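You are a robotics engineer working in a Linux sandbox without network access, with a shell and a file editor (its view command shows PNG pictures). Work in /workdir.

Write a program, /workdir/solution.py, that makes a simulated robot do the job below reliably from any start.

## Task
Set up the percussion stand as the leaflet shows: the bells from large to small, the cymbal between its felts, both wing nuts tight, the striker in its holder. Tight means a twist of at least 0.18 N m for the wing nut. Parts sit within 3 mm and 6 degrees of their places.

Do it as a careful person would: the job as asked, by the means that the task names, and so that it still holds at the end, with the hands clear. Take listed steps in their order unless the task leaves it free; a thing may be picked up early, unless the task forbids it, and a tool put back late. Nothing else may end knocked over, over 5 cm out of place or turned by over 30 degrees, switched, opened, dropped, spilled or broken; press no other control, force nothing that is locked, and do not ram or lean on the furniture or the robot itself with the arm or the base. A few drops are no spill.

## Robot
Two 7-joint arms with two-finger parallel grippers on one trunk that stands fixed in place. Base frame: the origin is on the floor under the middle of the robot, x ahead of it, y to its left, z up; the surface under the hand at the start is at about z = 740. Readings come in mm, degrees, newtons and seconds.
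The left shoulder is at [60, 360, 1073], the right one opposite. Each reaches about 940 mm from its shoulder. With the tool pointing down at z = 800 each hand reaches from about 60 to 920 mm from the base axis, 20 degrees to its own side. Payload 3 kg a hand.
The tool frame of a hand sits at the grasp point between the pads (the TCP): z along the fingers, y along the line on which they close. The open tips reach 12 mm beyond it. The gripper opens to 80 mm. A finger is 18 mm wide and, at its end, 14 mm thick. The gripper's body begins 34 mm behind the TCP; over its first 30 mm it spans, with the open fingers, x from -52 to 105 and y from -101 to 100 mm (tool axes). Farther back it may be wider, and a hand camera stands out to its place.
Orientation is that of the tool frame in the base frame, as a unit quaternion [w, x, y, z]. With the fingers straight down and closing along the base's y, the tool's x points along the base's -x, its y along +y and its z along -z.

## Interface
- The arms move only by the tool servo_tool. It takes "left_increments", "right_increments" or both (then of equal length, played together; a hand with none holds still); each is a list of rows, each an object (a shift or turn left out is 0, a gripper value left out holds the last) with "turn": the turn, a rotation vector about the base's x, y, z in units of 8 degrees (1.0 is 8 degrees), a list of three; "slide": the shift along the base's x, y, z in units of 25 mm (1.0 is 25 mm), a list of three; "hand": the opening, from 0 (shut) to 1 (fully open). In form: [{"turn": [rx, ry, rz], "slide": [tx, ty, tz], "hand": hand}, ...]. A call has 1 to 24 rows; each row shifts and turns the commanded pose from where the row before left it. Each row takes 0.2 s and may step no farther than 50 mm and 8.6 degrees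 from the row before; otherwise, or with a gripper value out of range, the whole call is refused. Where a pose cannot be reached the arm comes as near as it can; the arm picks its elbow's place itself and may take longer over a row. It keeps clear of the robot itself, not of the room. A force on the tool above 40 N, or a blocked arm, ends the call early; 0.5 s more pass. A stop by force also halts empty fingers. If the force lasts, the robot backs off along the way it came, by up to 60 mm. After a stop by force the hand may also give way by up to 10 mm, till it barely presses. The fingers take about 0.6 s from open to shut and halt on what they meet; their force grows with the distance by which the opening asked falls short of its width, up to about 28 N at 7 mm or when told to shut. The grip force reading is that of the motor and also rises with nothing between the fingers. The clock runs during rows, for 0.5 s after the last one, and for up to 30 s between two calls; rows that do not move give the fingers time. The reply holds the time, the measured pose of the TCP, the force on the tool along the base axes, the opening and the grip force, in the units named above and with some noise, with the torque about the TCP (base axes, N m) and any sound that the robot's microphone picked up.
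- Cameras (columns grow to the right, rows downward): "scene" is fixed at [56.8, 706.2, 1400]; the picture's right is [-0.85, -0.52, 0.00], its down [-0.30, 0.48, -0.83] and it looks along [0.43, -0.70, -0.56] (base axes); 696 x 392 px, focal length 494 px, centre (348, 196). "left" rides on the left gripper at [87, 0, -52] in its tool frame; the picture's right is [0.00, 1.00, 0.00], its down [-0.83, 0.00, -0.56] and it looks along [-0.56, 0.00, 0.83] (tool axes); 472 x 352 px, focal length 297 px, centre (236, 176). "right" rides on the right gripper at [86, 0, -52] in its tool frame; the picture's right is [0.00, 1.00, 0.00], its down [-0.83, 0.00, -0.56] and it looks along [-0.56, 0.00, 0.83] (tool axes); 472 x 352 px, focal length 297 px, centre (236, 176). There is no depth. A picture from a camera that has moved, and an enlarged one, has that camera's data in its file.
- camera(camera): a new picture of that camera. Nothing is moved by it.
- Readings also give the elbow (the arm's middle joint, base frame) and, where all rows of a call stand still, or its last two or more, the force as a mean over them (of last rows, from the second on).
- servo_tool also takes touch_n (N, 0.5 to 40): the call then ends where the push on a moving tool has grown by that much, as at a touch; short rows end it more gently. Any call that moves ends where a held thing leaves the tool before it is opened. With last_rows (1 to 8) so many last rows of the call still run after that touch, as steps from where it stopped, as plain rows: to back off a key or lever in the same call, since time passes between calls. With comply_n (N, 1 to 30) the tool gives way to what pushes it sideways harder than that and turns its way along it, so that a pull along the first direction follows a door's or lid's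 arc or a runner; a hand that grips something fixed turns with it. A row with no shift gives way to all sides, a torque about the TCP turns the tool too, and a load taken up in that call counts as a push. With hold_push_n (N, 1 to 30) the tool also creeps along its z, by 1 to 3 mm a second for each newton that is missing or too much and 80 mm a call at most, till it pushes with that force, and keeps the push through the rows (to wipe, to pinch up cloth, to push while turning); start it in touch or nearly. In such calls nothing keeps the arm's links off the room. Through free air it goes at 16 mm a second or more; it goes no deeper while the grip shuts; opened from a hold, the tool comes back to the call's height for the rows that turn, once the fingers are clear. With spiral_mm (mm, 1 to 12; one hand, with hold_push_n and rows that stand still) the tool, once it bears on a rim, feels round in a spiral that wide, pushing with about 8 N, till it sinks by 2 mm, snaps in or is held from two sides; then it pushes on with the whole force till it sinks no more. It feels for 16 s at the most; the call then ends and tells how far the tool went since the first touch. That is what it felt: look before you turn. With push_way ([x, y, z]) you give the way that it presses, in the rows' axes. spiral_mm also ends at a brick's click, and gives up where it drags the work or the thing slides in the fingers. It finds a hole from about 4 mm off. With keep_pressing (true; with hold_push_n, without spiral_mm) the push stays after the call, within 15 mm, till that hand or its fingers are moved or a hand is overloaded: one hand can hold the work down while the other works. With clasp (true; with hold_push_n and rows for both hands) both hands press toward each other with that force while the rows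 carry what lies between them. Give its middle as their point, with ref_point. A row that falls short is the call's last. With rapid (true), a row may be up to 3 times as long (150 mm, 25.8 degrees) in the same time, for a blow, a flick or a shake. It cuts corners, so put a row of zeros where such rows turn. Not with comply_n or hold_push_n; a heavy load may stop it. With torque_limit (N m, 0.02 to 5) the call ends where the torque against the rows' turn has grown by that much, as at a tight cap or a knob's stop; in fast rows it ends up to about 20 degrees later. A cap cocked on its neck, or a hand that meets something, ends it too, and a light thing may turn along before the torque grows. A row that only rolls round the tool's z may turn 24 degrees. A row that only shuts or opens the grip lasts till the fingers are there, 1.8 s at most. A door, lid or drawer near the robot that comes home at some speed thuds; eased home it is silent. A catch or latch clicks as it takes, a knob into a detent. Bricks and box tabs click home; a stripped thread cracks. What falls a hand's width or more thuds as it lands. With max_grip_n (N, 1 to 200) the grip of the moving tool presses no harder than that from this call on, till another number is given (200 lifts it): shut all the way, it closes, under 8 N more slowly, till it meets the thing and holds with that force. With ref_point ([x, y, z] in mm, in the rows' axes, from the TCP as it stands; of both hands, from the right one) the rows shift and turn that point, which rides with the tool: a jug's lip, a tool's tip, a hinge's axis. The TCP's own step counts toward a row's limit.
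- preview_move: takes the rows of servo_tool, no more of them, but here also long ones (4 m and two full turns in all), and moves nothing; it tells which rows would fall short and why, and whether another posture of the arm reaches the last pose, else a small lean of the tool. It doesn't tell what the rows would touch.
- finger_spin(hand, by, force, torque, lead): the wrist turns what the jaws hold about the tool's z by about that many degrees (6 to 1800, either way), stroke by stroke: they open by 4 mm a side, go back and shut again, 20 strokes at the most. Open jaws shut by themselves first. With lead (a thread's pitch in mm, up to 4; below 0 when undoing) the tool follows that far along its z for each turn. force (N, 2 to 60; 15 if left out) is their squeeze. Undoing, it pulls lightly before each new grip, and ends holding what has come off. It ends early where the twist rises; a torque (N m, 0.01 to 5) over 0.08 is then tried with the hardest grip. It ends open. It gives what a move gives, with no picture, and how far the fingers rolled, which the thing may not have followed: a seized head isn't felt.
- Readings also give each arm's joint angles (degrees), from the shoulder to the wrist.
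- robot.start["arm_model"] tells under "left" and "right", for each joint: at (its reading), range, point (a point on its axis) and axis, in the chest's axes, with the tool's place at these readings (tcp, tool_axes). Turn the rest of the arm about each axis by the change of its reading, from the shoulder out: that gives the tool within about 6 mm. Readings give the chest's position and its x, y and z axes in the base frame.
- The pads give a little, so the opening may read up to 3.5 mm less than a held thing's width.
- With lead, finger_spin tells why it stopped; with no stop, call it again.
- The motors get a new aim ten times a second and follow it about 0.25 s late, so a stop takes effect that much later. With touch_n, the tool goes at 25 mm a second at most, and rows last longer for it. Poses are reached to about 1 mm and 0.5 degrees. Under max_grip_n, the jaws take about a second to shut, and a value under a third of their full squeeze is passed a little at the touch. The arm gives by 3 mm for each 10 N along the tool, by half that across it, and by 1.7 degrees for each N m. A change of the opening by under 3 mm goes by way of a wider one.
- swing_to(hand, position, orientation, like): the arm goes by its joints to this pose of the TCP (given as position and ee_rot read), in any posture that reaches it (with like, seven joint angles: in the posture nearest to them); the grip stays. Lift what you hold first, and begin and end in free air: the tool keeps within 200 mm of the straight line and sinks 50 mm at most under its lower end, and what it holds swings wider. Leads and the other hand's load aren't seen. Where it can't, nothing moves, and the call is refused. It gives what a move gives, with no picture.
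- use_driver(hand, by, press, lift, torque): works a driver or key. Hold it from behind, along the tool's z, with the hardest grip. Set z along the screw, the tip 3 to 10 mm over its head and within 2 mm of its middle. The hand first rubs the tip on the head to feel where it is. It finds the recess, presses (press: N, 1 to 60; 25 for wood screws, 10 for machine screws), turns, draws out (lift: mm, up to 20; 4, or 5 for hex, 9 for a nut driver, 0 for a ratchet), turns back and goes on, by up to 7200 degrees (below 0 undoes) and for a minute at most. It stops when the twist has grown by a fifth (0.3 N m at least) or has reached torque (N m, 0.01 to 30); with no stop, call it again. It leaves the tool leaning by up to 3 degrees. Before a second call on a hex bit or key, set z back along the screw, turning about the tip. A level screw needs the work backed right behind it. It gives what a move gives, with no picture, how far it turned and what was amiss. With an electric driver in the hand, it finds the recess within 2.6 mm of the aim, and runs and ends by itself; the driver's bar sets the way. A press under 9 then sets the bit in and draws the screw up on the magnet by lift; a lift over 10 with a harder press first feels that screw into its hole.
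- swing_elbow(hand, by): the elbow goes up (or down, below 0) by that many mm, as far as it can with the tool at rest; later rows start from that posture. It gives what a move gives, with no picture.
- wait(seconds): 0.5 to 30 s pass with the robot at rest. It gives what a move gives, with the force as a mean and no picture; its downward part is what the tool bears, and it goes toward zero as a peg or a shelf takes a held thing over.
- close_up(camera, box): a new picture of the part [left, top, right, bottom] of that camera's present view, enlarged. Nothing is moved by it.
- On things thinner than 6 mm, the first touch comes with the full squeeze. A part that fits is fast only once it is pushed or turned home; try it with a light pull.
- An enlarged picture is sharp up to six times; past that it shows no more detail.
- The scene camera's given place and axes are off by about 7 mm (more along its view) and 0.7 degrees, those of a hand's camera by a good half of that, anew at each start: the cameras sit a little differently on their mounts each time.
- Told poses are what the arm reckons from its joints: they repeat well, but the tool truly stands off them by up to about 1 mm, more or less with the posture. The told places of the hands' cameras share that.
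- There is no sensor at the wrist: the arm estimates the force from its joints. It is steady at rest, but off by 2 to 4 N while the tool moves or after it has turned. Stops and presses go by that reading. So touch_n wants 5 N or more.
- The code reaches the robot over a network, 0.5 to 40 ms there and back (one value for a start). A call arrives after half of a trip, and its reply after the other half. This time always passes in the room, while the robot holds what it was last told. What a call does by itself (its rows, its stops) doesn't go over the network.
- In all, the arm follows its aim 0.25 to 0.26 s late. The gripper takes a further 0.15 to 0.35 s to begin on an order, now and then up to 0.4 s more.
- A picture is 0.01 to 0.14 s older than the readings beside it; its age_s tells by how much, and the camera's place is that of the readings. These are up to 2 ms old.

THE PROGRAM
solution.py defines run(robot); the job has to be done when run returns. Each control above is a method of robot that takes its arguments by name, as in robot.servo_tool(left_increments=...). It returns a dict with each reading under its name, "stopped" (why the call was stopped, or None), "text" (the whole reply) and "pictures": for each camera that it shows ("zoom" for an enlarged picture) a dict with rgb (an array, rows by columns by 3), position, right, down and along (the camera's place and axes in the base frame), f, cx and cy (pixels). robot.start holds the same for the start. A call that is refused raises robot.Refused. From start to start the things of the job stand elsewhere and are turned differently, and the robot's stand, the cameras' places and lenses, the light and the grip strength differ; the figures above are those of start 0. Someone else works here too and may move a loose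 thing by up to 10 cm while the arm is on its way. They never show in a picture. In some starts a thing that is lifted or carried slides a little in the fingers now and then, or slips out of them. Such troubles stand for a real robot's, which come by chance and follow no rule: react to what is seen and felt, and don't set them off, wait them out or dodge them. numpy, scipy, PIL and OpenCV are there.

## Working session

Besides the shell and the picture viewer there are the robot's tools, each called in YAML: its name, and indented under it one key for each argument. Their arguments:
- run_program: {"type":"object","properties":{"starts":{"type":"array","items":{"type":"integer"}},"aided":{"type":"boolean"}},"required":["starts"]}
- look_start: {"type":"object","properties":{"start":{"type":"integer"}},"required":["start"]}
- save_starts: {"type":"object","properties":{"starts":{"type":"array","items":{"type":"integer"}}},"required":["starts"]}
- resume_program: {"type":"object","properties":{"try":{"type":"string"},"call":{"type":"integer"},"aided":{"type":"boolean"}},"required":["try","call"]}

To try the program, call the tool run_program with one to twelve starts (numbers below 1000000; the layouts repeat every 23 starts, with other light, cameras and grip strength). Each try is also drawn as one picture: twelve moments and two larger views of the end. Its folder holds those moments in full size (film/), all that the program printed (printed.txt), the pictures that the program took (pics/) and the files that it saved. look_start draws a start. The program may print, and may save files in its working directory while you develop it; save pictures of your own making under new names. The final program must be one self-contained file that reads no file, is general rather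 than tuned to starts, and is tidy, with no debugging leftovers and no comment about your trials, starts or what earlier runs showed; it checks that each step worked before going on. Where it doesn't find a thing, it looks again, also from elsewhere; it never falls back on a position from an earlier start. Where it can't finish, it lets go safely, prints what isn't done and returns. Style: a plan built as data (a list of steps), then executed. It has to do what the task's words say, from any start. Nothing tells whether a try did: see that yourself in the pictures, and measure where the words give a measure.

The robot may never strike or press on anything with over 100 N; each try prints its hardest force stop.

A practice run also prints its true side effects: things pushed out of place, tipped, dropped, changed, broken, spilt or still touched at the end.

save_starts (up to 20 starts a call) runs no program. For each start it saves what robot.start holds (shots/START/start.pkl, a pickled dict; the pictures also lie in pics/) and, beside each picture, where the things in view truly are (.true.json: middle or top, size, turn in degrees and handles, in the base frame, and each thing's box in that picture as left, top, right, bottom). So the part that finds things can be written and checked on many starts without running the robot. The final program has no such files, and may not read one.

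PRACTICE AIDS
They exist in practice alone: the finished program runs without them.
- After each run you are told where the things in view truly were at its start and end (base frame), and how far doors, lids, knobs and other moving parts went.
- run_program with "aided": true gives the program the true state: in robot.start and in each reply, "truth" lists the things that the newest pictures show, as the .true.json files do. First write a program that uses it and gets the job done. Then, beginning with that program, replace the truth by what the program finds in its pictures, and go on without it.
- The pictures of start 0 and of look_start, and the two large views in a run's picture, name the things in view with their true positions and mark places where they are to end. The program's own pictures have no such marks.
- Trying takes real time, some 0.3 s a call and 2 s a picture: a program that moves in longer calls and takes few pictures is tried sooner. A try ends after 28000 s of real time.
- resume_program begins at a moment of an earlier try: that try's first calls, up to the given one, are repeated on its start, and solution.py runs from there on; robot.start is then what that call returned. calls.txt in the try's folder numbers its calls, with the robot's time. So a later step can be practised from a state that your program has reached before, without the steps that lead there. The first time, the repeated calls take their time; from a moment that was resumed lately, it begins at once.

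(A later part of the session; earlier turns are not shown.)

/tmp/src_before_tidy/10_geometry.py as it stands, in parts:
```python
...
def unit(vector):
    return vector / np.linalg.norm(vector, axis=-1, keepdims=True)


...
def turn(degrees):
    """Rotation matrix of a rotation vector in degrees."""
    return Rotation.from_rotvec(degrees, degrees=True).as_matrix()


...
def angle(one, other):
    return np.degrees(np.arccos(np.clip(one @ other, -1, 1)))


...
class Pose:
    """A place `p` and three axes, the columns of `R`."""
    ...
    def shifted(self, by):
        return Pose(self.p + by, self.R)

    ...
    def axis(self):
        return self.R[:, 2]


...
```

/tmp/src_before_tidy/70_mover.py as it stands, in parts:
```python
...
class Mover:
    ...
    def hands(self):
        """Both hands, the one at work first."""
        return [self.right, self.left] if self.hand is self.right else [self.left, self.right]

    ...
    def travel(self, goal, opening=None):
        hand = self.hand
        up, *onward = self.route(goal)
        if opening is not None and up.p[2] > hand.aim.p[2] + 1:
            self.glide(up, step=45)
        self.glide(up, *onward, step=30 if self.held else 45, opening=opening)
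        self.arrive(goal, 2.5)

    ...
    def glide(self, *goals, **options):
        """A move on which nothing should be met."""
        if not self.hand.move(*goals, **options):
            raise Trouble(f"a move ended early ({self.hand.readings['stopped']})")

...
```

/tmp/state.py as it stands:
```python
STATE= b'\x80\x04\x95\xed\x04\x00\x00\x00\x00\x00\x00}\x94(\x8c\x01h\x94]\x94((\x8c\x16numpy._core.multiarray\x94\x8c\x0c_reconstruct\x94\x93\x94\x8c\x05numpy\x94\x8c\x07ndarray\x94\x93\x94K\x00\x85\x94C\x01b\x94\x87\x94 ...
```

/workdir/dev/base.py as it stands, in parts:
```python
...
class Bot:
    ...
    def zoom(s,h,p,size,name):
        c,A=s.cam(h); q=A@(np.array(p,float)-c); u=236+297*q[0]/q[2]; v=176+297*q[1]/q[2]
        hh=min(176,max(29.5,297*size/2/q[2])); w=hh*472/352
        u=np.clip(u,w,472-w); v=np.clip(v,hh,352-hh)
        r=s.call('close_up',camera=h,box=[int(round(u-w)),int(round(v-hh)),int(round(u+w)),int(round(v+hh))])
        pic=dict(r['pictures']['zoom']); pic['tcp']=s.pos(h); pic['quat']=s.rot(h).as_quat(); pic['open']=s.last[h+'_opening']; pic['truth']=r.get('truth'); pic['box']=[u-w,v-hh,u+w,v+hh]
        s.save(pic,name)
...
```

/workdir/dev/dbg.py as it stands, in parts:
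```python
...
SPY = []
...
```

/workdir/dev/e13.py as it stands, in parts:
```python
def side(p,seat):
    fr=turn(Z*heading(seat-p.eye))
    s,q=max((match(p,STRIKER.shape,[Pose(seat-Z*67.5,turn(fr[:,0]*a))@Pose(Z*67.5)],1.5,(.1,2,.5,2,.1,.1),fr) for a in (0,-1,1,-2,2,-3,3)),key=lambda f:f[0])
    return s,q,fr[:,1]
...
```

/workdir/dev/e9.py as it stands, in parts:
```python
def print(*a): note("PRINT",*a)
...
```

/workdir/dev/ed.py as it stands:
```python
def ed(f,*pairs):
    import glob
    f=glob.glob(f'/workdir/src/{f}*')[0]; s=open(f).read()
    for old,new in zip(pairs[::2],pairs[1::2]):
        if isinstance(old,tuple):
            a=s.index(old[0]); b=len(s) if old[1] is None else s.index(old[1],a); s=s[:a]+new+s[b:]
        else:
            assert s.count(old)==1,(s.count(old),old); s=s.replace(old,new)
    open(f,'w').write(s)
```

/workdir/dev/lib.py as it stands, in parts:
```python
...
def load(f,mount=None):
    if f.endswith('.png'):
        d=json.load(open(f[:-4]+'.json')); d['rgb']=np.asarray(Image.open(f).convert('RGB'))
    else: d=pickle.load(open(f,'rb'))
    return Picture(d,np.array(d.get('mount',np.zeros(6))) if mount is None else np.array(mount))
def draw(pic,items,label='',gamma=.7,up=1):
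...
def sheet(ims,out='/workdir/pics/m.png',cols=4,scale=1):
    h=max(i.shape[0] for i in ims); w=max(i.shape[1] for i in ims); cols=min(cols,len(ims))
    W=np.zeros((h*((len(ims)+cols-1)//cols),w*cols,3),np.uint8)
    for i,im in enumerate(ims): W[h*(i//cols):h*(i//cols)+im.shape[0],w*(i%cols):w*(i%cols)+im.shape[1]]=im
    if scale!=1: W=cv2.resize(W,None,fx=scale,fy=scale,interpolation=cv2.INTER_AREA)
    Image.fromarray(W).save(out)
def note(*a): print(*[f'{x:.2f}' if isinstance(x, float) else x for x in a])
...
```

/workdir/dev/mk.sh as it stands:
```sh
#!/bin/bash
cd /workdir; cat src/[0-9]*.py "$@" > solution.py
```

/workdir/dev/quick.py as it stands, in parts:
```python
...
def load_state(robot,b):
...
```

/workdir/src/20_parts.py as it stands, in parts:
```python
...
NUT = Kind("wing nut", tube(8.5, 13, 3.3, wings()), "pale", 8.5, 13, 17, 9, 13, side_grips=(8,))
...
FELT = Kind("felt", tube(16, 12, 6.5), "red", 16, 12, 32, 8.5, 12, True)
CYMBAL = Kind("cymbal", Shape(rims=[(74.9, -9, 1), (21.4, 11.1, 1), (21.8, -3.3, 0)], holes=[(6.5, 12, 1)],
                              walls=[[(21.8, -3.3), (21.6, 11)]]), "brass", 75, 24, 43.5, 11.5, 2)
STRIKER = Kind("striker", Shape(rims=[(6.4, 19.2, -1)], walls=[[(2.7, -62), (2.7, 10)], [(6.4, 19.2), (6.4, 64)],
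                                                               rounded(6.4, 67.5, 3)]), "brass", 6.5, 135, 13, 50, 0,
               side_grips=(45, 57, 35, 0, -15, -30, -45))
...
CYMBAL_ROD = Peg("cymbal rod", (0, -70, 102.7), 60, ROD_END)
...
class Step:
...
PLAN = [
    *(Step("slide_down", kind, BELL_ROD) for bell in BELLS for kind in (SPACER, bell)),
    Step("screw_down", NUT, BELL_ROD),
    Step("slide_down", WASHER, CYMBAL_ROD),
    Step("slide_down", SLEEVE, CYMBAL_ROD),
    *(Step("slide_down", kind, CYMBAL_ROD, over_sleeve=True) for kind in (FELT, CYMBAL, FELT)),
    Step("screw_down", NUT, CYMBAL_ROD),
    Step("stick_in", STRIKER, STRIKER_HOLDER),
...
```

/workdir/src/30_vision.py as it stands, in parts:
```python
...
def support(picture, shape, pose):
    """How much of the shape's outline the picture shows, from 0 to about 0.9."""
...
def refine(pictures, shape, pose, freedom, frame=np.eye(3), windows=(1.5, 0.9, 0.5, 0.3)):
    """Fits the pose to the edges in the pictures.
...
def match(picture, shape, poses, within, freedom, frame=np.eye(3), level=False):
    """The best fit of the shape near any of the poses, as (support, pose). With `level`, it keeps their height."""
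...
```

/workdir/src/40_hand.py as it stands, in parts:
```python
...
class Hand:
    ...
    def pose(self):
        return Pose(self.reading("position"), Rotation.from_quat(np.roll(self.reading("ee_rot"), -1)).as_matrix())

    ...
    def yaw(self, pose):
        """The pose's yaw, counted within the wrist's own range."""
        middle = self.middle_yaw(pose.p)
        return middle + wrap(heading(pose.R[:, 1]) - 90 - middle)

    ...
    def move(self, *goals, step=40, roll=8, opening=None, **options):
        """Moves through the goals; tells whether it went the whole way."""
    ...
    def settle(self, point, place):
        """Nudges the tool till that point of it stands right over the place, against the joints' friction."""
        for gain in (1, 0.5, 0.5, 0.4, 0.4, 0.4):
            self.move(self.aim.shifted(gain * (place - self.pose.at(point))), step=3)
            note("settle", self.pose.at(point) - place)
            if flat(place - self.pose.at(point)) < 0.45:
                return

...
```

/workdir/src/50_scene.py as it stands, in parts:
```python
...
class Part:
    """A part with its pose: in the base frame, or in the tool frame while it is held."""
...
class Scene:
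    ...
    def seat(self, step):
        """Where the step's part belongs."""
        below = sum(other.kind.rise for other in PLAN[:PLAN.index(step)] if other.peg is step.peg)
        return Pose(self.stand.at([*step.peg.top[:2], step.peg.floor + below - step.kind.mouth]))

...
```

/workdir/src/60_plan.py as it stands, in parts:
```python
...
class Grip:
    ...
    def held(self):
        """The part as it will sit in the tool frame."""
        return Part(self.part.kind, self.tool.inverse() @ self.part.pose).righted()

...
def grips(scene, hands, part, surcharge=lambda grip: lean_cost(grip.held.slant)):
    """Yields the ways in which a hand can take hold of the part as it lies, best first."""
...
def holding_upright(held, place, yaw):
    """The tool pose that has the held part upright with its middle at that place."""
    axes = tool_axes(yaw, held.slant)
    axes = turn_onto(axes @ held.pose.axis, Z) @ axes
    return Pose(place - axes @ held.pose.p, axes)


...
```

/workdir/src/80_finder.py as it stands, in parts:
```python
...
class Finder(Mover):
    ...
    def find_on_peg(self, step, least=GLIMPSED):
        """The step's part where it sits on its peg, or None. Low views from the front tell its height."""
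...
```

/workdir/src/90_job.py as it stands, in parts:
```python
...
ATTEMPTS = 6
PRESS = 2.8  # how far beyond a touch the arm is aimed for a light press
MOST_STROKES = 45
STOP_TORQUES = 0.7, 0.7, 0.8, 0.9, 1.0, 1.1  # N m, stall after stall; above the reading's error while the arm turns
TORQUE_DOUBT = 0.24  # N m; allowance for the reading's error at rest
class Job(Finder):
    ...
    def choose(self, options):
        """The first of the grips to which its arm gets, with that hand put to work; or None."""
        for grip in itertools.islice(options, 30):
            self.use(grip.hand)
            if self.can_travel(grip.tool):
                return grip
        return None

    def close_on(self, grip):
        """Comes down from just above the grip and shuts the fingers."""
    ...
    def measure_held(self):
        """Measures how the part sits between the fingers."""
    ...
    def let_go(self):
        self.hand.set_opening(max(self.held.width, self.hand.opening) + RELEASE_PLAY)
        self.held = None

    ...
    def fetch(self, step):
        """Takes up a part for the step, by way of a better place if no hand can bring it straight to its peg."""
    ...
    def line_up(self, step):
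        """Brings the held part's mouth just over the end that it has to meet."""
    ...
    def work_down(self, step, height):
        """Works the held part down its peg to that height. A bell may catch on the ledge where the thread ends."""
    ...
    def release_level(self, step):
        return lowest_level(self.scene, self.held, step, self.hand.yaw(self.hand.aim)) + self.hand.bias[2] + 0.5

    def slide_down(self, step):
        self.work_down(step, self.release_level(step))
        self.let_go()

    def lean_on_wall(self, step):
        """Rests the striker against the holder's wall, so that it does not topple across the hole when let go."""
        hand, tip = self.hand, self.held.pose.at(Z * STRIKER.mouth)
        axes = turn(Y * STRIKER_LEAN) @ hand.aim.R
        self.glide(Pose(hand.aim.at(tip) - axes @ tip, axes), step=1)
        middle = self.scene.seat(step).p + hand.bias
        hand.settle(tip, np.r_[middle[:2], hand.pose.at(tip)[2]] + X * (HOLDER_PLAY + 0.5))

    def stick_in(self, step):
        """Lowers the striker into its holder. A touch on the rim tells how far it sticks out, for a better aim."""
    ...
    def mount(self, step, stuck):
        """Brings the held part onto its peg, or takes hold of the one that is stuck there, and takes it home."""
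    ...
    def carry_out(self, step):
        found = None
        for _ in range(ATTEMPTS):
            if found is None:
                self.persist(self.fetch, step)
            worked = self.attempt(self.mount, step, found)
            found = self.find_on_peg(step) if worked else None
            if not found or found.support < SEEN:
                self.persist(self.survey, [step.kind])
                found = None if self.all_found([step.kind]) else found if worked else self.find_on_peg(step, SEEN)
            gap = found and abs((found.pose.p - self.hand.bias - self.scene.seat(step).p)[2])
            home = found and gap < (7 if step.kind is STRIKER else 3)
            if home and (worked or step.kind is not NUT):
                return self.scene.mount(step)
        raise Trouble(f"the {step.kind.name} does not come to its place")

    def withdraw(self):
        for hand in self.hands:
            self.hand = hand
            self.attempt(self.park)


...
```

View /workdir/pics/m.png

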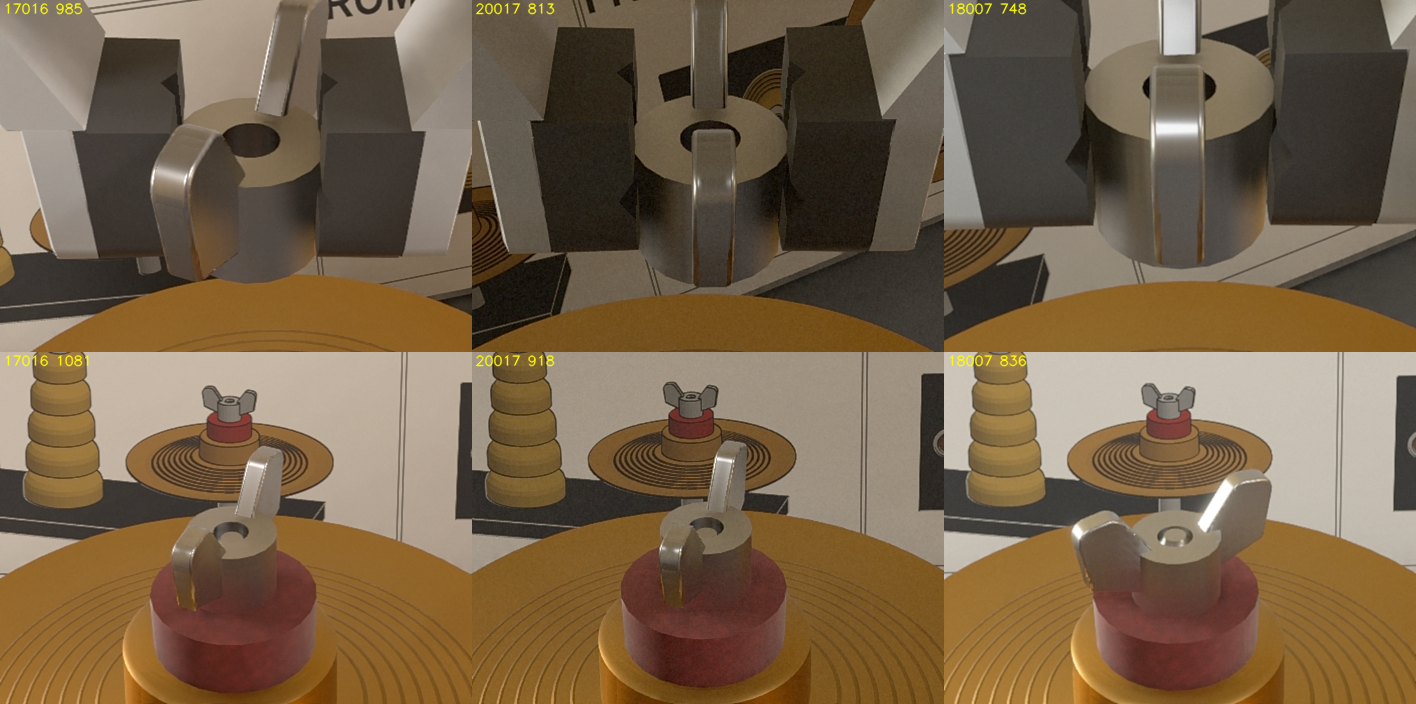

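```bash
cd /workdir; python - <<'E'
import pickle,glob
for r in sorted(glob.glob('runs/034*'))+sorted(glob.glob('runs/026*')):
    fs=sorted(glob.glob(r+'/[0-9]*.pkl')); last=None; print(r)
    for f in fs[-45:]:
        d=pickle.load(open(f,'rb')); T=d.get('truth') or []
        s={t['name'][-4:]+str(int(t['centre'][2]>825)):(t['centre'][2],t.get('tilt')) for t in T if t.get('centre',[0,0,0])[2]>800 and t['centre'][2]<852 and t['name'] in('china cymbal','cymbal felt','wing nut','cymbal sleeve')}
        k=(s.get('felt1'),s.get('mbal0'),s.get(' nut1'))
        if k!=last and 'felt1' in s: print('  ',f[-8:-4],s); last=k
E
for r in 17016 20017 18007; do echo == $r; python - <<E
L=[l.split() for l in open('runs/035_start$r/calls.txt')]
i=[k for k,l in enumerate(L) if l[3]=='close_up']; a,b=[(a,b) for a,b in zip(i,i[1:]) if b-a>30][-1]
print(L[a][0],L[b][0],' '.join(('w' if L[k][3]=='wait' else '%.1f'%(float(L[k][1])-float(L[k-1][1]))) for k in range(a+1,b)))
E
done; cat dev/tq.py; cat dev/e8.py dev/st.sh
```

```text
runs/034_start11004
   0741 {'eeve0': (824.0, 0), 'felt0': (818.0, 0), 'mbal0': (814.0, 0), 'felt1': (832.0, 0)}
   0885 {'eeve0': (824.0, 0), 'felt0': (818.0, 0), 'mbal0': (814.0, 0), 'felt1': (831.0, 0)}
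runs/034_start6083
   0768 {'eeve0': (824.0, 0), 'felt0': (818.0, 0), 'mbal0': (815.0, 4), 'felt1': (833.0, 4)}
   0861 {'eeve0': (824.0, 0), 'felt0': (818.0, 0), 'mbal0': (814.0, 0), 'felt1': (831.0, 0)}
runs/034_start7020
   0781 {'eeve0': (824.0, 0), 'felt0': (818.0, 0), 'mbal0': (814.0, 0), 'felt1': (832.0, 0)}
   0907 {'eeve0': (824.0, 0), 'felt0': (818.0, 0), 'mbal0': (814.0, 0), 'felt1': (831.0, 0)}
runs/026_start12
   1178 {'eeve0': (824.0, 0), 'felt0': (818.0, 0), 'mbal0': (814.0, 0), 'felt1': (832.0, 0)}
runs/026_start13
   1032 {'eeve0': (824.0, 0), 'felt0': (818.0, 0), 'mbal0': (814.0, 0), 'felt1': (832.0, 0)}
runs/026_start6
   1377 {'eeve0': (824.0, 0), 'felt0': (818.0, 0), 'mbal0': (814.0, 0), 'felt1': (832.0, 0)}
runs/026_start8
   3159 {'eeve0': (824.0, 0), 'felt0': (818.0, 0), 'mbal0': (814.0, 0), 'felt1': (832.0, 0)}
== 17016
924 1017 1.4 0.9 0.7 0.8 0.8 1.7 4.1 1.6 4.7 1.8 6.8 1.5 5.2 0.7 1.4 7.9 1.6 5.1 0.7 1.6 7.5 1.6 5.1 0.7 1.4 6.3 1.6 5.1 0.8 1.5 5.9 1.6 5.2 0.8 1.5 5.6 1.5 5.2 0.7 1.5 7.2 1.5 5.2 0.7 1.1 7.0 1.5 5.2 0.7 1.5 6.8 w 1.2 w 1.7 0.9 1.7 5.2 1.8 3.3 w 1.3 w 1.7 1.0 w 1.2 w 1.6 0.9 w 1.1 w 1.2 1.0 w 1.3 w 1.5 1.0 w 1.2 w 1.2 1.1 w 1.1 w 0.9 2.9 0.8 w
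== 20017
756 857 1.3 0.9 1.6 0.7 4.1 1.1 5.2 0.7 1.8 5.1 1.6 5.1 0.7 1.3 5.2 1.5 5.1 0.7 1.4 5.3 1.5 5.2 0.7 1.6 5.1 1.7 5.2 0.7 1.3 5.1 1.6 5.2 0.7 1.3 5.1 1.4 5.1 0.7 1.7 5.1 1.6 5.1 0.7 1.3 5.3 1.6 5.1 0.7 1.8 6.5 w 1.1 w 1.6 0.9 1.1 5.1 1.6 1.7 w 1.4 w 1.6 0.9 w 1.4 w 1.3 1.0 w 1.2 w 1.3 1.0 w 1.1 w 1.5 1.1 w 1.1 w 1.3 1.1 w 1.3 w 1.4 1.0 w 1.1 w 1.2 1.0 w 1.1 w 0.9 2.9 w
== 18007
694 779 1.3 0.9 1.6 0.7 3.9 1.9 5.2 1.5 5.2 1.5 5.1 0.7 1.8 5.1 1.6 5.1 1.8 5.1 1.5 5.1 0.7 1.8 5.2 1.7 5.2 0.7 1.6 5.1 1.5 5.1 0.7 1.3 5.1 1.6 5.1 0.7 1.1 5.1 1.5 5.1 0.7 1.5 5.1 1.6 5.1 0.7 1.5 5.1 1.7 5.2 0.6 1.2 5.2 1.5 5.1 0.7 1.5 5.1 2.0 5.1 0.7 1.3 5.1 1.5 5.2 1.6 5.1 w 1.3 w 1.3 1.0 w 1.1 w 1.1 1.1 w 1.1 w 0.9 3.9 0.7 w
import re,sys,glob
L=[l for l in open(glob.glob(f'/workdir/runs/{sys.argv[1]}*/log.txt')[0]) if 'servo' in l]
def g(l): return float(re.search(r'T=\[.*?, .*?, (.*?)\]',l)[1]),int(re.search(r'J=\[.*?(-?\d+)\]',l)[1]),float(re.search(r' o=(\S+)',l)[1]),float(re.search(r'p=\[.*?, .*?, (.*?)\]',l)[1])
out=[]
for a,b,c in zip(L,L[1:],L[2:]):
    if 'torque_limit' in b:
        A,B,C=g(a),g(b),g(c); out.append(f"{A[3]%100:.1f}"+(f" {A[1]-B[1]}! {B[0]-C[0]:.2f} o{B[2]}" if 'stopped' in b else ''))
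print('|'.join(out))
@quiet
def run(robot):
    job=load_state(robot,STATE); job.scene.note_props()
    for step in PLAN[len(job.scene.mounted):]:
        note('STEP',step,_time.process_time()); job.carry_out(step); save_state(job)
    job.withdraw()
#!/bin/bash
# st.sh STATEFILE EXPERIMENT
cd /workdir; python -c "print('STATE=',open('$1','rb').read())" > /tmp/state.py; dev/mk.sh dev/dbg.py dev/quick.py /tmp/state.py $2
```

```bash
cd /workdir/dev; python - <<'E'
from lib import *
ims=[]
for r,c in (('17016',(588.5,121.3)),('20017',(539.5,-29.3)),('18007',(739,71.7))):
    fs=sorted(glob.glob(f'../runs/035_start{r}/pics/*zoom.png'),key=lambda f:int(f.split('/')[-1].split('_')[0]))
    got=[]
    for f in fs[-75:]:
        d=json.load(open(f[:-4]+'.json')); e=np.array(d['position']); al=np.array(d['along'])
        if abs(e[1]-c[1])<15 and -.72<al[2]<-.6 and abs(al[1])<.1: got.append(f)
    print(r,[g[-13:] for g in got])
    for f in got[-4:]:
        p=load(f); items=[]; lab=r+' '+f[-13:-9]
        for k,z in ((FELT,818 if f==got[-4] else 832),(CYMBAL,814)):
            s,q=match(p,k.shape,[Pose([*c,z])],4,(3,3,3,8,8,.1)); q=refine([p],k.shape,q,(3,3,3,8,8,.1),windows=(3,2,1.5,.9,.5,.3)); s=support(p,k.shape,q)
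            if s>.4: items.append((k.shape,q)); lab+=f'\n{k.name} {s:.2f} {np.degrees(q.axis[:2]).round(1)} {(q.p-[*c,z]).round(1)}'
        ims.append(draw(p,items,lab))
sheet(ims,cols=4,scale=.85)
E
```

```text
17016 ['/852_zoom.png', '/879_zoom.png', '/906_zoom.png', '/938_zoom.png', '/965_zoom.png', '1081_zoom.png']
20017 ['/661_zoom.png', '/688_zoom.png', '/718_zoom.png', '/749_zoom.png', '/777_zoom.png', '/918_zoom.png']
18007 ['/602_zoom.png', '/635_zoom.png', '/664_zoom.png', '/702_zoom.png', '/730_zoom.png', '/836_zoom.png']
```

View /workdir/pics/m.png

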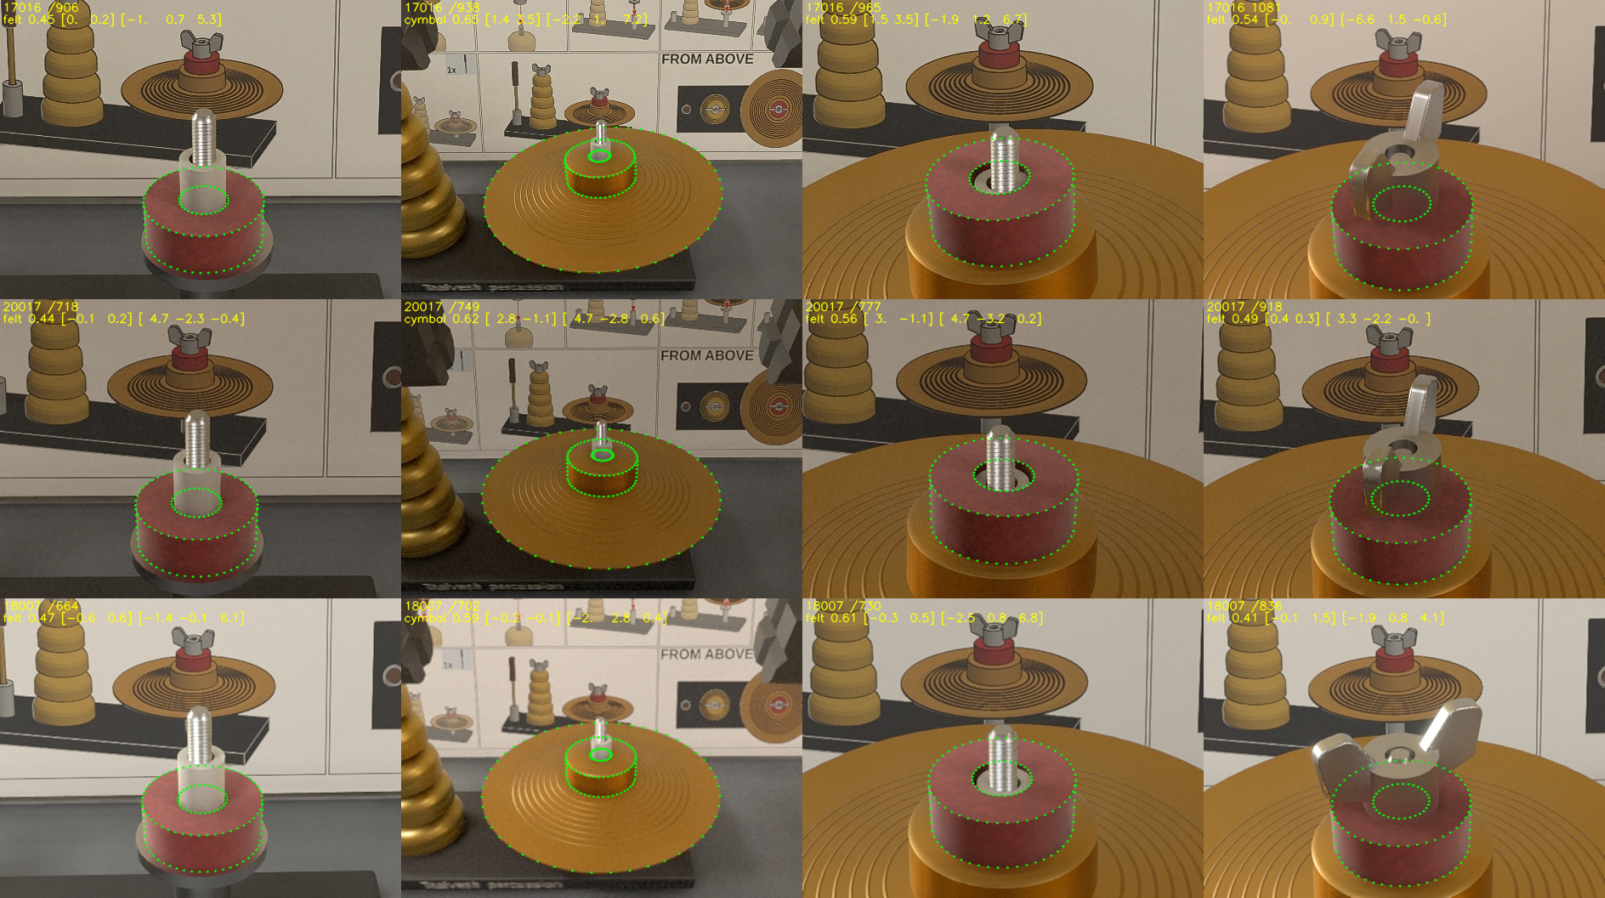

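```bash
cd /workdir; for r in runs/034* runs/026* runs/02[2-5]*; do [ -f $r/log.txt ] || continue; echo == $r; sed -n '/STEP cymbal on/,/inspect cymbal/p' $r/log.txt | grep "^#" | grep "held cymbal\|settle\|push\|inspect\|feel" | tail -n +2 | awk '/settle/{s=$0;next} {if(s){print s;s=""} print}' | cut -d' ' -f3- | cut -c1-110 | tr '\n' '|'; echo; done; sed -n '/STEP cymbal on/,/inspect cymbal/p' runs/034_start6083/log.txt | grep servo | tail -7 | sed 's/ J=\[[^]]*\]//' | cut -c1-220
```

```text
== runs/034_start11004
held cymbal 0.65 [ 0.51 -0.73 12.17] [0.41 0.32 0.39] [0.1  0.17] 43.00|settle [ 0.12  0.15 -0.27]|push [689.66 -31.25 813.82] 0.53 [ 1.6  1.  -1.6]|inspect cymbal on the cymbal rod 0.64 [0.01 0.48 0.16] 0.48 0.08|
== runs/034_start6083
held cymbal 0.67 [-0.37 -1.26 11.98] [ 0.28 -0.26  0.02] [ 0.19 -0.63] 43.10|settle [-0.04 -0.39  0.22]|push [641.93 -29.68 814.83] 1.02 [ 1.6 -0.8 -0.4]|inspect cymbal on the cymbal rod 0.64 [-0.15  0.46  0.53] 1.01 3.21|
== runs/034_start7020
held cymbal 0.64 [-0.85 -0.34 11.64] [ 0.06 -0.37  0.21] [ 0.51 -0.31] 43.20|settle [ 0.2  -0.24  0.25]|push [544.02 -79.19 815.45] 0.85 [-1.1  0.8  1.6]|inspect cymbal on the cymbal rod 0.63 [0.05 0.09 0.27] 0.07 0.32|
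== runs/026_start12
held cymbal 0.73 [ 0.04 -0.89 11.99] [ 0.36 -0.89 -0.01] [0.01 0.03] 42.60|held cymbal 0.66 [-0.18 -0.49 11.99] [-0.22  0.4   0.  ] [-0.05  0.08] 42.60|settle [ 0.4   0.08 -0.17]|push [589.4  -30.31 814.31] 0.74 [-0.9  0.6  1.3]|inspect cymbal on the cymbal rod 0.67 [ 0.02 -0.25  0.15] 0.24 0.12|
== runs/026_start13
held cymbal 0.73 [-0.11 -0.62 11.04] [ 0.35 -0.62 -0.18] [ 0.15 -0.06] 41.40|held cymbal 0.67 [-0.48 -0.32 11.44] [-0.37  0.3   0.4 ] [ 0.14 -0.1 ] 41.40|settle [-0.1   0.45  0.13]|push [638.36 118.66 814.66] 1.03 [0.  0.7 1.5]|inspect cymbal on the cymbal rod 0.64 [0.02 0.55 0.18] 0.55 0.09|
== runs/026_start6
held cymbal 0.70 [-0.46  1.1  11.19] [-0.26  1.1   0.59] [0.4  0.14] 41.20|held cymbal 0.67 [-0.59  0.49 11.09] [-0.13 -0.61 -0.1 ] [0.25 0.15] 41.20|settle [-0.   -0.37  0.08]|push [592.    71.12 825.91] 12.47 [-0.2  0.  -0.4]|push [591.79  70.84 825.91] 12.47 [-0.2 -0.4 -0.2]|feel [-1.  -0.1 -3. ] -3.00 [-0.3 -0.5 -1.4]|push [591.19  70.54 813.31] -0.13 [ 0.4 -0.4 -0.1]|inspect cymbal on the cymbal rod 0.59 [ 0.06 -0.37 -0.19] 0.36 0.31|
== runs/026_start8
held cymbal 0.71 [ 0.43 -0.48 12.16] [ 0.39 -0.48  0.17] [-0.13 -0.16] 43.00|held cymbal 0.69 [ 0.57 -0.41 12.03] [ 0.14  0.06 -0.13] [-0.12 -0.1 ] 43.00|settle [-0.08  0.11 -0.07]|push [741.19 -80.27 813.97] 0.03 [ 0.1 -1.2 -0.6]|inspect cymbal on the cymbal rod 0.64 [ 0.03 -0.06 -0.63] 0.07 0.21|
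== runs/022_start34
held cymbal 0.67 [ 0.99 -0.59 11.38] [0.51 0.21 0.06] [-0.08  0.02] 42.90|settle [ 0.2  -0.21 -0.12]|push [640.88 -29.78 814.22] 0.18 [0.7 1.  0.2]|inspect cymbal on the cymbal rod 0.64 [ 0.08 -0.07  0.22] 0.28 0.13|
== runs/022_start42

== runs/022_start44
held cymbal 0.67 [ 1.62 -1.26 11.3 ] [ 0.4  -0.14 -0.35] [-5.49  0.07] 42.40|settle [ 0.2   0.18 -0.17]|push [741.43  69.75 826.8 ] 13.33 [ 0.7 -0.2  0.1]|push [741.73  69.85 826.8 ] 13.33 [-1.8  0.9  0.8]|feel [-0.9  0.7  0.1] 0.10 [-2.3 -0.6  4.3]|feel [-0.8 -0.4 -3.1] -3.10 [-0.3  1.8 -1.8]|push [740.83  69.55 813.8 ] 0.33 [-0.7 -1.2  0.8]|inspect cymbal on the cymbal rod 0.67 [-0.22 -0.11  0.29] 0.13 0.33|
== runs/022_start48
held cymbal 0.61 [-0.07 -0.46 11.92] [ 0.31 -0.03  0.05] [ 0.51 -0.24] 42.80|settle [-0.39 -0.11 -0.4 ]|push [742.53 -79.61 826.09] 11.80 [ 1.6  0.8 -4.4]|push [742.53 -79.31 815.29] 1.00 [-1.4  0.1  1.1]|inspect cymbal on the cymbal rod 0.60 [-0.16 -0.4  -0.02] -0.14 0.23|
== runs/023_start34

== runs/024_start34

== runs/025_start26
held cymbal 0.68 [-0.67 -0.47 11.68] [0.45 0.49 0.1 ] [-0.11  0.38] 42.60|settle [-0.1  -0.31  0.02]|push [691.1   68.88 815.12] 0.92 [-1.2 -1.4  2.2]|inspect cymbal on the cymbal rod 0.65 [ 0.06  0.45 -0.32] 0.46 0.37|
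== runs/025_start27
held cymbal 0.67 [ 0.87 -0.43 10.16] [ 0.44  0.09 -0.03] [0.32 0.39] 42.50|settle [-0.02  0.38  0.87]|push [592.1   20.7  814.04] 0.17 [ 2.  -1.5 -2.7]|inspect cymbal on the cymbal rod 0.62 [0.04 0.03 0.08] 0.05 0.24|
== runs/025_start28
held cymbal 0.69 [ 0.84 -0.87 11.38] [ 0.47 -0.7  -0.11] [ 0.38 -0.02] 43.00|settle [0.21 0.1  0.55]|push [542.35 -77.63 826.53] 12.85 [0.6 1.1 0.2]|push [542.65 -77.53 826.53] 12.85 [-1.5  0.   0.8]|feel [-0.8  0.4  0. ] 0.00 [-2.  -1.7  2.9]|feel [-0.5 -1.2 -3.1] -3.10 [-0.8 -0.5 -1.8]|push [542.15 -78.93 814.03] 0.35 [-1.2  1.1 -1.7]|inspect cymbal on the cymbal rod 0.64 [0.04 0.06 0.12] 0.06 0.26|
== runs/025_start32
held cymbal 0.65 [-0.02  0.81 11.65] [-0.36  0.2   0.22] [ 0.47 -0.14] 43.00|settle [ 0.28  0.52 -0.36]|push [689.99 -28.79 814.05] 0.84 [0.5 1.4 0.3]|inspect cymbal on the cymbal rod 0.66 [ 0.02 -0.29  0.11] 0.29 0.15|
== runs/025_start40
held cymbal 0.68 [ 0.35 -0.87 11.13] [0.23 0.19 0.75] [ 0.07 -0.25] 42.70|settle [ 0.22 -0.22  0.04]|push [738.87  18.04 813.37] -0.46 [-1.   0.1  0. ]|inspect cymbal on the cymbal rod 0.66 [0.   0.41 0.14] 0.40 0.04|
== runs/025_start42
held cymbal 0.69 [-0.76  1.05 12.43] [-0.41  0.14  0.13] [0.2  0.07] 41.10|settle [ 0.13 -0.03  0.61]|push [589.36 121.67 814.87] -0.09 [ 2.1  1.9 -2.7]|inspect cymbal on the cymbal rod 0.60 [ 0.03 -0.3  -0.27] 0.29 0.18|
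727 servo_tool {'right_increments': 12} t=1037.7 p=[639.9, -29.1, 924.4] o=43.1 g=25.9 F=[-1.1, -0.1, -1.9] T=[0.06, -0.19, -0.19] []
731 servo_tool {'right_increments': 11} t=1041.5 p=[639.8, -29.0, 844.4] o=43.1 g=26.0 F=[-2.8, 0.8, 1.1] T=[0.03, -0.42, -0.12] []
732 servo_tool {'right_increments': 2} t=1042.4 p=[640.8, -28.8, 841.0] o=43.1 g=26.2 F=[-2.2, 0.6, 0.1] T=[0.11, -0.34, -0.1] []
733 servo_tool {'right_increments': 6, 'touch_n': 7} t=1044.2 p=[641.0, -28.6, 826.8] o=43.1 g=25.9 F=[1.6, -0.8, -0.4] T=[-0.07, 0.13, -0.02] []
734 servo_tool {'right_increments': 1} t=1045.3 p=[640.9, -28.5, 826.9] o=53.2 g=0.0 F=[2.1, -1.3, 0.9] T=[-0.02, 0.27, -0.05] []
735 servo_tool {'right_increments': 3} t=1046.4 p=[641.1, -28.9, 932.8] o=53.2 g=0.1 F=[1.2, -0.4, -0.9] T=[0.05, 0.18, 0.14] []
736 servo_tool {'right_increments': 7} t=1048.5 p=[521.8, -34.8, 940.1] o=80.1 g=0.0 F=[1.6, -0.1, -3.0] T=[-0.08, 0.15, 0.11] []
```

```bash
cd /workdir/dev; python t14.py "035*" 2>/dev/null; ls ../runs/034_start6083/state* | tr '\n' ' '; grep "STEP" ../runs/034_start6083/log.txt | tail -5
```

```text
035_start11027 [0.68, 0.52] [0.67, 0.42] tilt 1.5 mid [2.18 0.02] 2.18 rim 1.21 tip [ 0.43 -0.05]
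035_start13007 [0.65, 0.62] [0.69, 0.63] tilt 2.1 mid [ 2.33 -0.78] 2.46 rim 1.08 tip [-0.05 -0.07]
035_start14020 [0.65, 0.52] [0.61, 0.57] tilt 2.4 mid [ 2.33 -1.  ] 2.53 rim 1.00 tip [-0.14  0.3 ]
035_start15035 [0.72, 0.59] [0.54, 0.67] tilt 2.7 mid [2.48 0.49] 2.53 rim 0.76 tip [-0.62 -0.27]
035_start16025 [0.69, 0.69] [0.66, 0.62] tilt 2.3 mid [ 2.11 -0.81] 2.26 rim 0.83 tip [-0.49 -0.26]
035_start17016 [0.57, 0.68] [0.62, 0.62] tilt 3.2 mid [1.29 2.62] 2.92 rim 0.85 tip [-0.33 -0.73]
035_start18007 [0.67, 0.62] [0.66, 0.59] tilt 2.7 mid [2.25 0.87] 2.41 rim 0.74 tip [-0.47 -0.74]
035_start19000 [0.64, 0.63] [0.66, 0.65] tilt 1.5 mid [ 1.55 -1.23] 1.98 rim 1.01 tip [-0.03 -0.37]
035_start20017 [0.55, 0.59] [0.68, 0.4] tilt 1.8 mid [ 1.96 -0.11] 1.96 rim 0.84 tip [-0.16 -0.48]
035_start21010 [0.67, 0.62] [0.71, 0.54] tilt 1.6 mid [ 1.43 -0.21] 1.45 rim 0.42 tip [-0.46 -0.15]
../runs/034_start6083/state152.pk ../runs/034_start6083/state183.pk ../runs/034_start6083/state211.pk ../runs/034_start6083/state240.pk ../runs/034_start6083/state289.pk ../runs/034_start6083/state339.pk ../runs/034_start6083/state371.pk ../runs/034_start6083/state397.pk ../runs/034_start6083/state431.pk ../runs/034_start6083/state475.pk ../runs/034_start6083/state508.pk ../runs/034_start6083/state624.pk ../runs/034_start6083/state653.pk ../runs/034_start6083/state678.pk ../runs/034_start6083/state709.pk ../runs/034_start6083/state738.pk ../runs/034_start6083/state768.pk ../runs/034_start6083/state861.pk # 678 STEP felt on the cymbal rod
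# 709 STEP cymbal on the cymbal rod
# 738 STEP felt on the cymbal rod
# 768 STEP wing nut on the cymbal rod
# 861 STEP striker on the holder
```

```bash
cd /workdir/dev; python - <<'E'
from ed import ed
ed('20','''    *(Step("slide_down", kind, CYMBAL_ROD, over_sleeve=True) for kind in (FELT, CYMBAL, FELT)),
''','''    Step("slide_down", FELT, CYMBAL_ROD, over_sleeve=True),
    Step("bed_in", CYMBAL, CYMBAL_ROD, over_sleeve=True),
    Step("slide_down", FELT, CYMBAL_ROD, over_sleeve=True),
''')
ed('90','''    def lean_on_wall(self, step):''','''    def bed_in(self, step):
        """Lowers the cymbal and rubs it round once on its felt: off its middle, it would lodge askew."""
        hand = self.hand
        self.work_down(step, self.release_level(step))
        centred = holding_upright(self.held, self.scene.seat(step).p + hand.bias, hand.yaw(hand.aim))
        ring = [centred.shifted(turn(Z * way) @ [2.3, 0, -2]) for way in range(0, 420, 60)]
        self.glide(*ring, centred, step=0.8)
        self.let_go()

    def lean_on_wall(self, step):''',
'''        for _ in range(ATTEMPTS):
            if found is None:''','''        for count in range(ATTEMPTS):
            if found is None:''',
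'''            if home and (worked or step.kind is not NUT):
''','''            lodged = home and step.kind is CYMBAL and angle(found.pose.axis, Z) > (1.5 if count < 3 else 5)
            if home and not lodged and (worked or step.kind is not NUT):
''')
E
cat > e14.py <<'E'

def tr(name):
    return [(t['centre'],t.get('tilt')) for t in SPY[0].truth if t['name']==name and 'centre' in t]
def regrip(job,found):
    grip = job.choose(grips(job.scene, job.hands[:1], found))
    job.travel(grip.tool.shifted(Z * 30), grip.opening); job.close_on(grip)
@quiet
def run(robot):
    global STRIKER_LEAN, HOLDER_PLAY
    job=load_state(robot,STATE)
    step=next(s for s in PLAN if s.kind is CYMBAL); del job.scene.mounted[step]
    found=job.find_on_peg(step); note('RES start',angle(found.pose.axis,Z),tr('china cymbal'))
    job.mount(step,found); found=job.find_on_peg(step); note('RES cured',angle(found.pose.axis,Z),tr('china cymbal'))
    hand=job.hand
    for way,rub in ((0,0),(0,1),(90,1),(180,0),(180,1),(270,1),(70,0),(230,1)):
        regrip(job,found)
        c=holding_upright(job.held, job.scene.seat(step).p + hand.bias+Z*5, hand.yaw(hand.aim))
        job.glide(c,c.shifted(turn(Z*way)@X*2.2),step=1)
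        (job.bed_in if rub else job.slide_down)(step)
        found=job.find_on_peg(step); note('RES',way,rub,angle(found.pose.axis,Z),tr('china cymbal'),tr('cup bell')[:1])
        if angle(found.pose.axis,Z)>1.5:
            job.mount(step,found); found=job.find_on_peg(step); note('RES cured',angle(found.pose.axis,Z),tr('china cymbal'))
    job.scene.mount(step)
    step=PLAN[-1]; job.fetch(step); hand=job.hand
    for STRIKER_LEAN,HOLDER_PLAY in ((0.5,0.7),(0,1.3),(0.6,0.2))*6:
        job.line_up(step); job.stick_in(step)
        found=job.find_on_peg(step); note('RESS',STRIKER_LEAN,HOLDER_PLAY,tr('bell striker'))
        regrip(job,Part(STRIKER,job.scene.seat(step).shifted(hand.bias+X)))
        job.glide(hand.aim.shifted(Z*45),step=10); job.measure_held()
    job.line_up(step); job.stick_in(step); job.withdraw()
E
cd ..; dev/st.sh runs/034_start6083/state738.pk dev/e14.py
```

```text
(no output)
```

resume_program:
  try: "034_start6083"
  call: 738
  aided: true

```text
start 6083: the program ran to its end; ended at 1100 s after 35 calls; force stops 1, the hardest at 40 N; side effects: perc cymbal is still touched; picture: runs/036_start6083/film.png
truly, at the start (base frame, mm): bell spacer middle [472.0, 54.0, 758.0], turned 57.0 degrees; cup bell middle [565.0, 285.0, 757.0], turned 90.0 degrees; bell spacer middle [403.0, -37.0, 750.0], turned -2.0 degrees; cup bell middle [470.0, 195.0, 757.0], turned 90.0 degrees; bell spacer middle [419.0, 60.0, 758.0], turned 24.0 degrees; cup bell middle [660.0, 285.0, 757.0], turned 90.0 degrees; bell spacer middle [403.0, -97.0, 747.0], turned -67.0 degrees; cup bell middle [460.0, 293.0, 757.0], turned 28.0 degrees; bell spacer middle [631.0, 191.0, 758.0], turned 174.0 degrees; cup bell middle [560.0,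 205.0, 757.0], turned 90.0 degrees; seat washer middle [540.0, -170.0, 754.0], turned 90.0 degrees; cymbal sleeve middle [572.0, 55.0, 760.0], turned 161.0 degrees; cymbal felt middle [465.0, -175.0, 754.0], turned 90.0 degrees; china cymbal middle [660.0, -202.0, 760.0], turned 90.0 degrees; cymbal felt middle [449.0, -240.0, 754.0], turned 32.0 degrees; bell striker middle [714.0, 217.0, 820.0], turned 90.0 degrees
truly, at the end (base frame, mm): cup bell middle [641.0, 95.0, 776.0], turned 3.0 degrees; cup bell middle [641.0, 96.0, 798.0], turned 90.0 degrees; cup bell middle [641.0, 95.0, 821.0], turned -4.0 degrees; cup bell middle [641.0, 95.0, 843.0], turned -43.0 degrees; cup bell middle [641.0, 96.0, 866.0], turned 94.0 degrees; cymbal sleeve middle [640.0, -29.0, 824.0], turned -166.0 degrees; china cymbal middle [639.0, -29.0, 814.0], turned 121.0 degrees; cymbal felt middle [449.0, -240.0, 754.0], turned 32.0 degrees; wing nut middle [433.0, 9.0, 759.0], turned -30.0 degrees; percussion stand middle [641.0, 40.0, 818.0], turned -90.0 degrees; work board middle [681.0, 20.0, 761.0], turned -90.0 degrees; percussion leaflet middle [842.0, -40.0, 881.0], turned -90.0 degrees; band t-shirt middle [546.0, 469.0, 771.0], its own corners (two of the hem, then the upper outer ends) [[646.0, 415.0, 746.0], [545.0, 526.0, 745.0], [547.0, 515.0, 762.0], [582.0, 388.0, 745.0]], the middle of its top edge [476.0, 495.0, 751.0], 21% lying open; shirt basket middle [550.0, 480.0, 770.0], turned -90.0 degrees; band t-shirt middle [767.0, -437.0, 770.0], its own corners (two of the hem, then the upper outer ends) [[661.0, -396.0, 743.0], [760.0, -504.0, 741.0], [770.0, -478.0, 741.0], [732.0, -356.0, 741.0]], the middle of its top edge [846.0, -450.0, 744.0], 19% lying open
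```

```bash
cd /workdir; cp final_v4.py solution.py; grep -v "close_up\|wait\|preview\|camera" runs/036_start6083/log.txt | sed 's/ J=\[[^]]*\]//; s/_increments//' | cut -c1-260 | tail -36
```

```text
# 5 inspect cymbal on the cymbal rod 0.63 [-0.16  0.53  0.8 ] 1.08 3.25
# 5 RES start 3.25 [([641.0, -29.0, 815.0], 4)]
7 servo_tool {'right': 8} t=1055.0 p=[641.0, -28.3, 855.6] o=59.9 g=0.1 F=[0.9, -0.1, -1.0] T=[-0.05, 0.06, 0.04] []
# 7 take cymbal right [641.81 -28.29 825.59] 30.05 3.25 59.50
8 servo_tool {'right': 8, 'touch_n': 8} t=1057.1 p=[640.6, -28.3, 825.1] o=59.9 g=0.1 F=[0.4, -0.7, 1.1] T=[0.03, 0.1, 0.03] []
9 servo_tool {'right': 1} t=1058.7 p=[640.7, -28.3, 825.3] o=43.1 g=26.0 F=[0.6, -0.8, 1.0] T=[0.03, 0.12, 0.02] []
10 servo_tool {'right': 24} t=1064.0 p=[642.2, -30.0, 824.3] o=43.1 g=25.3 F=[0.1, -0.5, 1.4] T=[0.0, 0.2, -0.01] []
11 servo_tool {'right': 3} t=1065.1 p=[639.9, -29.7, 824.6] o=43.1 g=25.9 F=[2.0, -0.8, -2.6] T=[0.0, 0.24, -0.04] []
12 servo_tool {'right': 1} t=1066.2 p=[639.8, -29.7, 824.5] o=53.2 g=0.1 F=[1.0, -0.5, -2.6] T=[-0.02, 0.2, -0.08] []
13 servo_tool {'right': 3} t=1067.4 p=[639.5, -29.9, 933.2] o=53.2 g=0.1 F=[-0.9, -0.2, -1.3] T=[0.11, -0.07, 0.03] []
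14 servo_tool {'right': 7} t=1069.7 p=[530.1, -34.3, 934.3] o=80.1 g=0.1 F=[0.8, 0.5, -1.6] T=[-0.08, 0.13, 0.09] []
# 16 inspect cymbal on the cymbal rod 0.61 [ 0.02 -0.43 -0.85] 0.45 0.11
# 16 RES cured 0.11 [([640.0, -30.0, 814.0], 0)]
18 servo_tool {'right': 7} t=1073.6 p=[641.3, -29.9, 854.1] o=59.9 g=0.1 F=[0.5, 0.5, -0.3] T=[-0.13, 0.12, -0.05] []
# 18 take cymbal right [641.82 -29.91 823.96] 20.00 0.11 59.50
19 servo_tool {'right': 8, 'touch_n': 8} t=1075.7 p=[640.9, -29.2, 823.4] o=59.9 g=0.0 F=[-0.1, -0.4, -1.2] T=[0.11, 0.14, -0.05] []
20 servo_tool {'right': 1} t=1077.3 p=[641.0, -29.4, 824.7] o=43.1 g=26.3 F=[-0.8, -0.5, 1.0] T=[0.1, 0.11, -0.07] []
21 servo_tool {'right': 10} t=1079.8 p=[642.2, -30.1, 829.9] o=42.8 g=24.7 F=[-0.4, 0.2, -2.5] T=[-0.03, 0.01, 0.02] []
22 servo_tool {'right': 2, 'touch_n': 7} t=1080.8 p=[642.2, -29.8, 826.0] o=42.8 g=24.8 F=[0.4, 0.8, -0.7] T=[0.02, 0.07, 0.09] []
# 22 push [642.77 -29.59 813.76] -0.05 [ 0.4  0.8 -0.7]
23 servo_tool {'right': 1} t=1081.9 p=[642.2, -29.8, 826.0] o=53.8 g=0.0 F=[0.7, 0.4, 0.6] T=[0.0, 0.13, 0.06] []
24 servo_tool {'right': 3} t=1083.0 p=[642.3, -29.3, 933.3] o=53.8 g=0.0 F=[-0.6, -1.4, -0.4] T=[0.19, -0.02, 0.14] []
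25 servo_tool {'right': 6} t=1085.1 p=[529.8, -33.9, 934.2] o=79.8 g=0.1 F=[-0.8, -1.7, -1.7] T=[0.22, -0.08, 0.07] []
# 27 inspect cymbal on the cymbal rod 0.62 [ 0.02 -1.15 -0.05] 1.16 0.08
# 27 RES 0 0 0.08 [([641.0, -30.0, 814.0], 0)] [([641.0, 95.0, 776.0], 0)]
29 servo_tool {'right': 7} t=1088.8 p=[641.1, -30.3, 855.7] o=59.9 g=0.0 F=[-0.3, -0.9, 1.3] T=[0.23, 0.03, -0.01] []
# 29 take cymbal right [641.83 -30.61 824.76] 20.00 0.08 59.50
# 29 resync [-0.73  0.31  0.94] [-0.05 -0.07 -0.04]
30 servo_tool {'right': 1} t=1089.5 p=[640.9, -30.8, 853.9] o=59.9 g=0.1 F=[-0.1, -1.0, 0.9] T=[0.26, 0.03, 0.03] []
31 servo_tool {'right': 8, 'touch_n': 8} t=1091.6 p=[641.7, -30.5, 823.7] o=59.9 g=0.0 F=[0.2, -0.3, -0.2] T=[-0.07, -0.08, -0.05] []
32 servo_tool {'right': 1} t=1093.2 p=[641.6, -30.7, 824.5] o=42.6 g=26.2 F=[0.2, -0.3, 2.6] T=[0.01, -0.06, -0.06] []
33 servo_tool {'right': 8} t=1095.3 p=[642.3, -30.5, 827.7] o=42.6 g=25.7 F=[0.7, -0.6, -1.5] T=[0.08, 0.0, -0.1] []
34 servo_tool {'right': 1, 'touch_n': 7} t=1096.1 p=[642.7, -29.5, 825.9] o=42.6 g=25.5 F=[-3.3, -0.5, 1.3] T=[0.0, -0.04, -0.03] []
# 34 push [642.95 -29.43 814.66] 0.85 [-3.3 -0.5  1.3]
35 servo_tool {'right': 24} t=1099.5 p=[639.7, -28.6, 824.3] o=42.6 g=25.6 F=[-0.5, 0.3, 0.8] T=[-0.1, -0.04, 0.0] ['stops so far: 1, the hardest at 40 N', 'stopped in row 15 (right hand): the force on the tool passed its limit at 40 N (the readings are from a
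# 35 CRASH File "solution.py", line 1622, in bed_in | self.glide(*ring, centred, step=0.8) | File "solution.py", line 1122, in glide | raise Trouble(f"a move ended early ({self.hand.readings['stopped']})") | <run_path>.Trouble: a move ended early (stopped in r
```

```bash
cd /workdir/dev; python - <<'E'
from ed import ed
ed('90',('''    def bed_in(self, step):''','''    def lean_on_wall(self, step):'''),'''    def bed_in(self, step):
        """Lowers the cymbal onto its felt. One that has lodged askew is first eased toward its high side."""
        hand = self.hand
        pose = hand.pose @ self.held.pose
        if angle(pose.axis, Z) > LODGED / 2:
            place = pose.p - unit(pose.axis * [1, 1, 0]) + Z
            self.glide(holding_upright(self.held, place, hand.yaw(hand.aim)), step=0.5)
            hand.settle(self.held.pose.p, place)
        self.slide_down(step)

''','> (1.5 if count < 3 else 5)','> (LODGED if count < 3 else 5)',
'MOST_STROKES = 45\n','LODGED = 2  # degrees; a cymbal that leans more does not rest on its felt\nMOST_STROKES = 45\n')
s=open('e14.py').read()
s=s.replace("((0,0),(0,1),(90,1),(180,0),(180,1),(270,1),(70,0),(230,1))","[(w,0) for w in (90,180,270,45,135,225,315,0)]")
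s=s.replace("""        job.glide(c,c.shifted(turn(Z*way)@X*2.2),step=1)
        (job.bed_in if rub else job.slide_down)(step)
""","""        job.glide(c,step=2); hand.move(c.shifted(turn(Z*way)@X*1.5),step=.5); job.let_go()
""")
open('e14.py','w').write(s)
E
cd ..; dev/st.sh runs/034_start6083/state738.pk dev/e14.py
```

```text
(no output)
```

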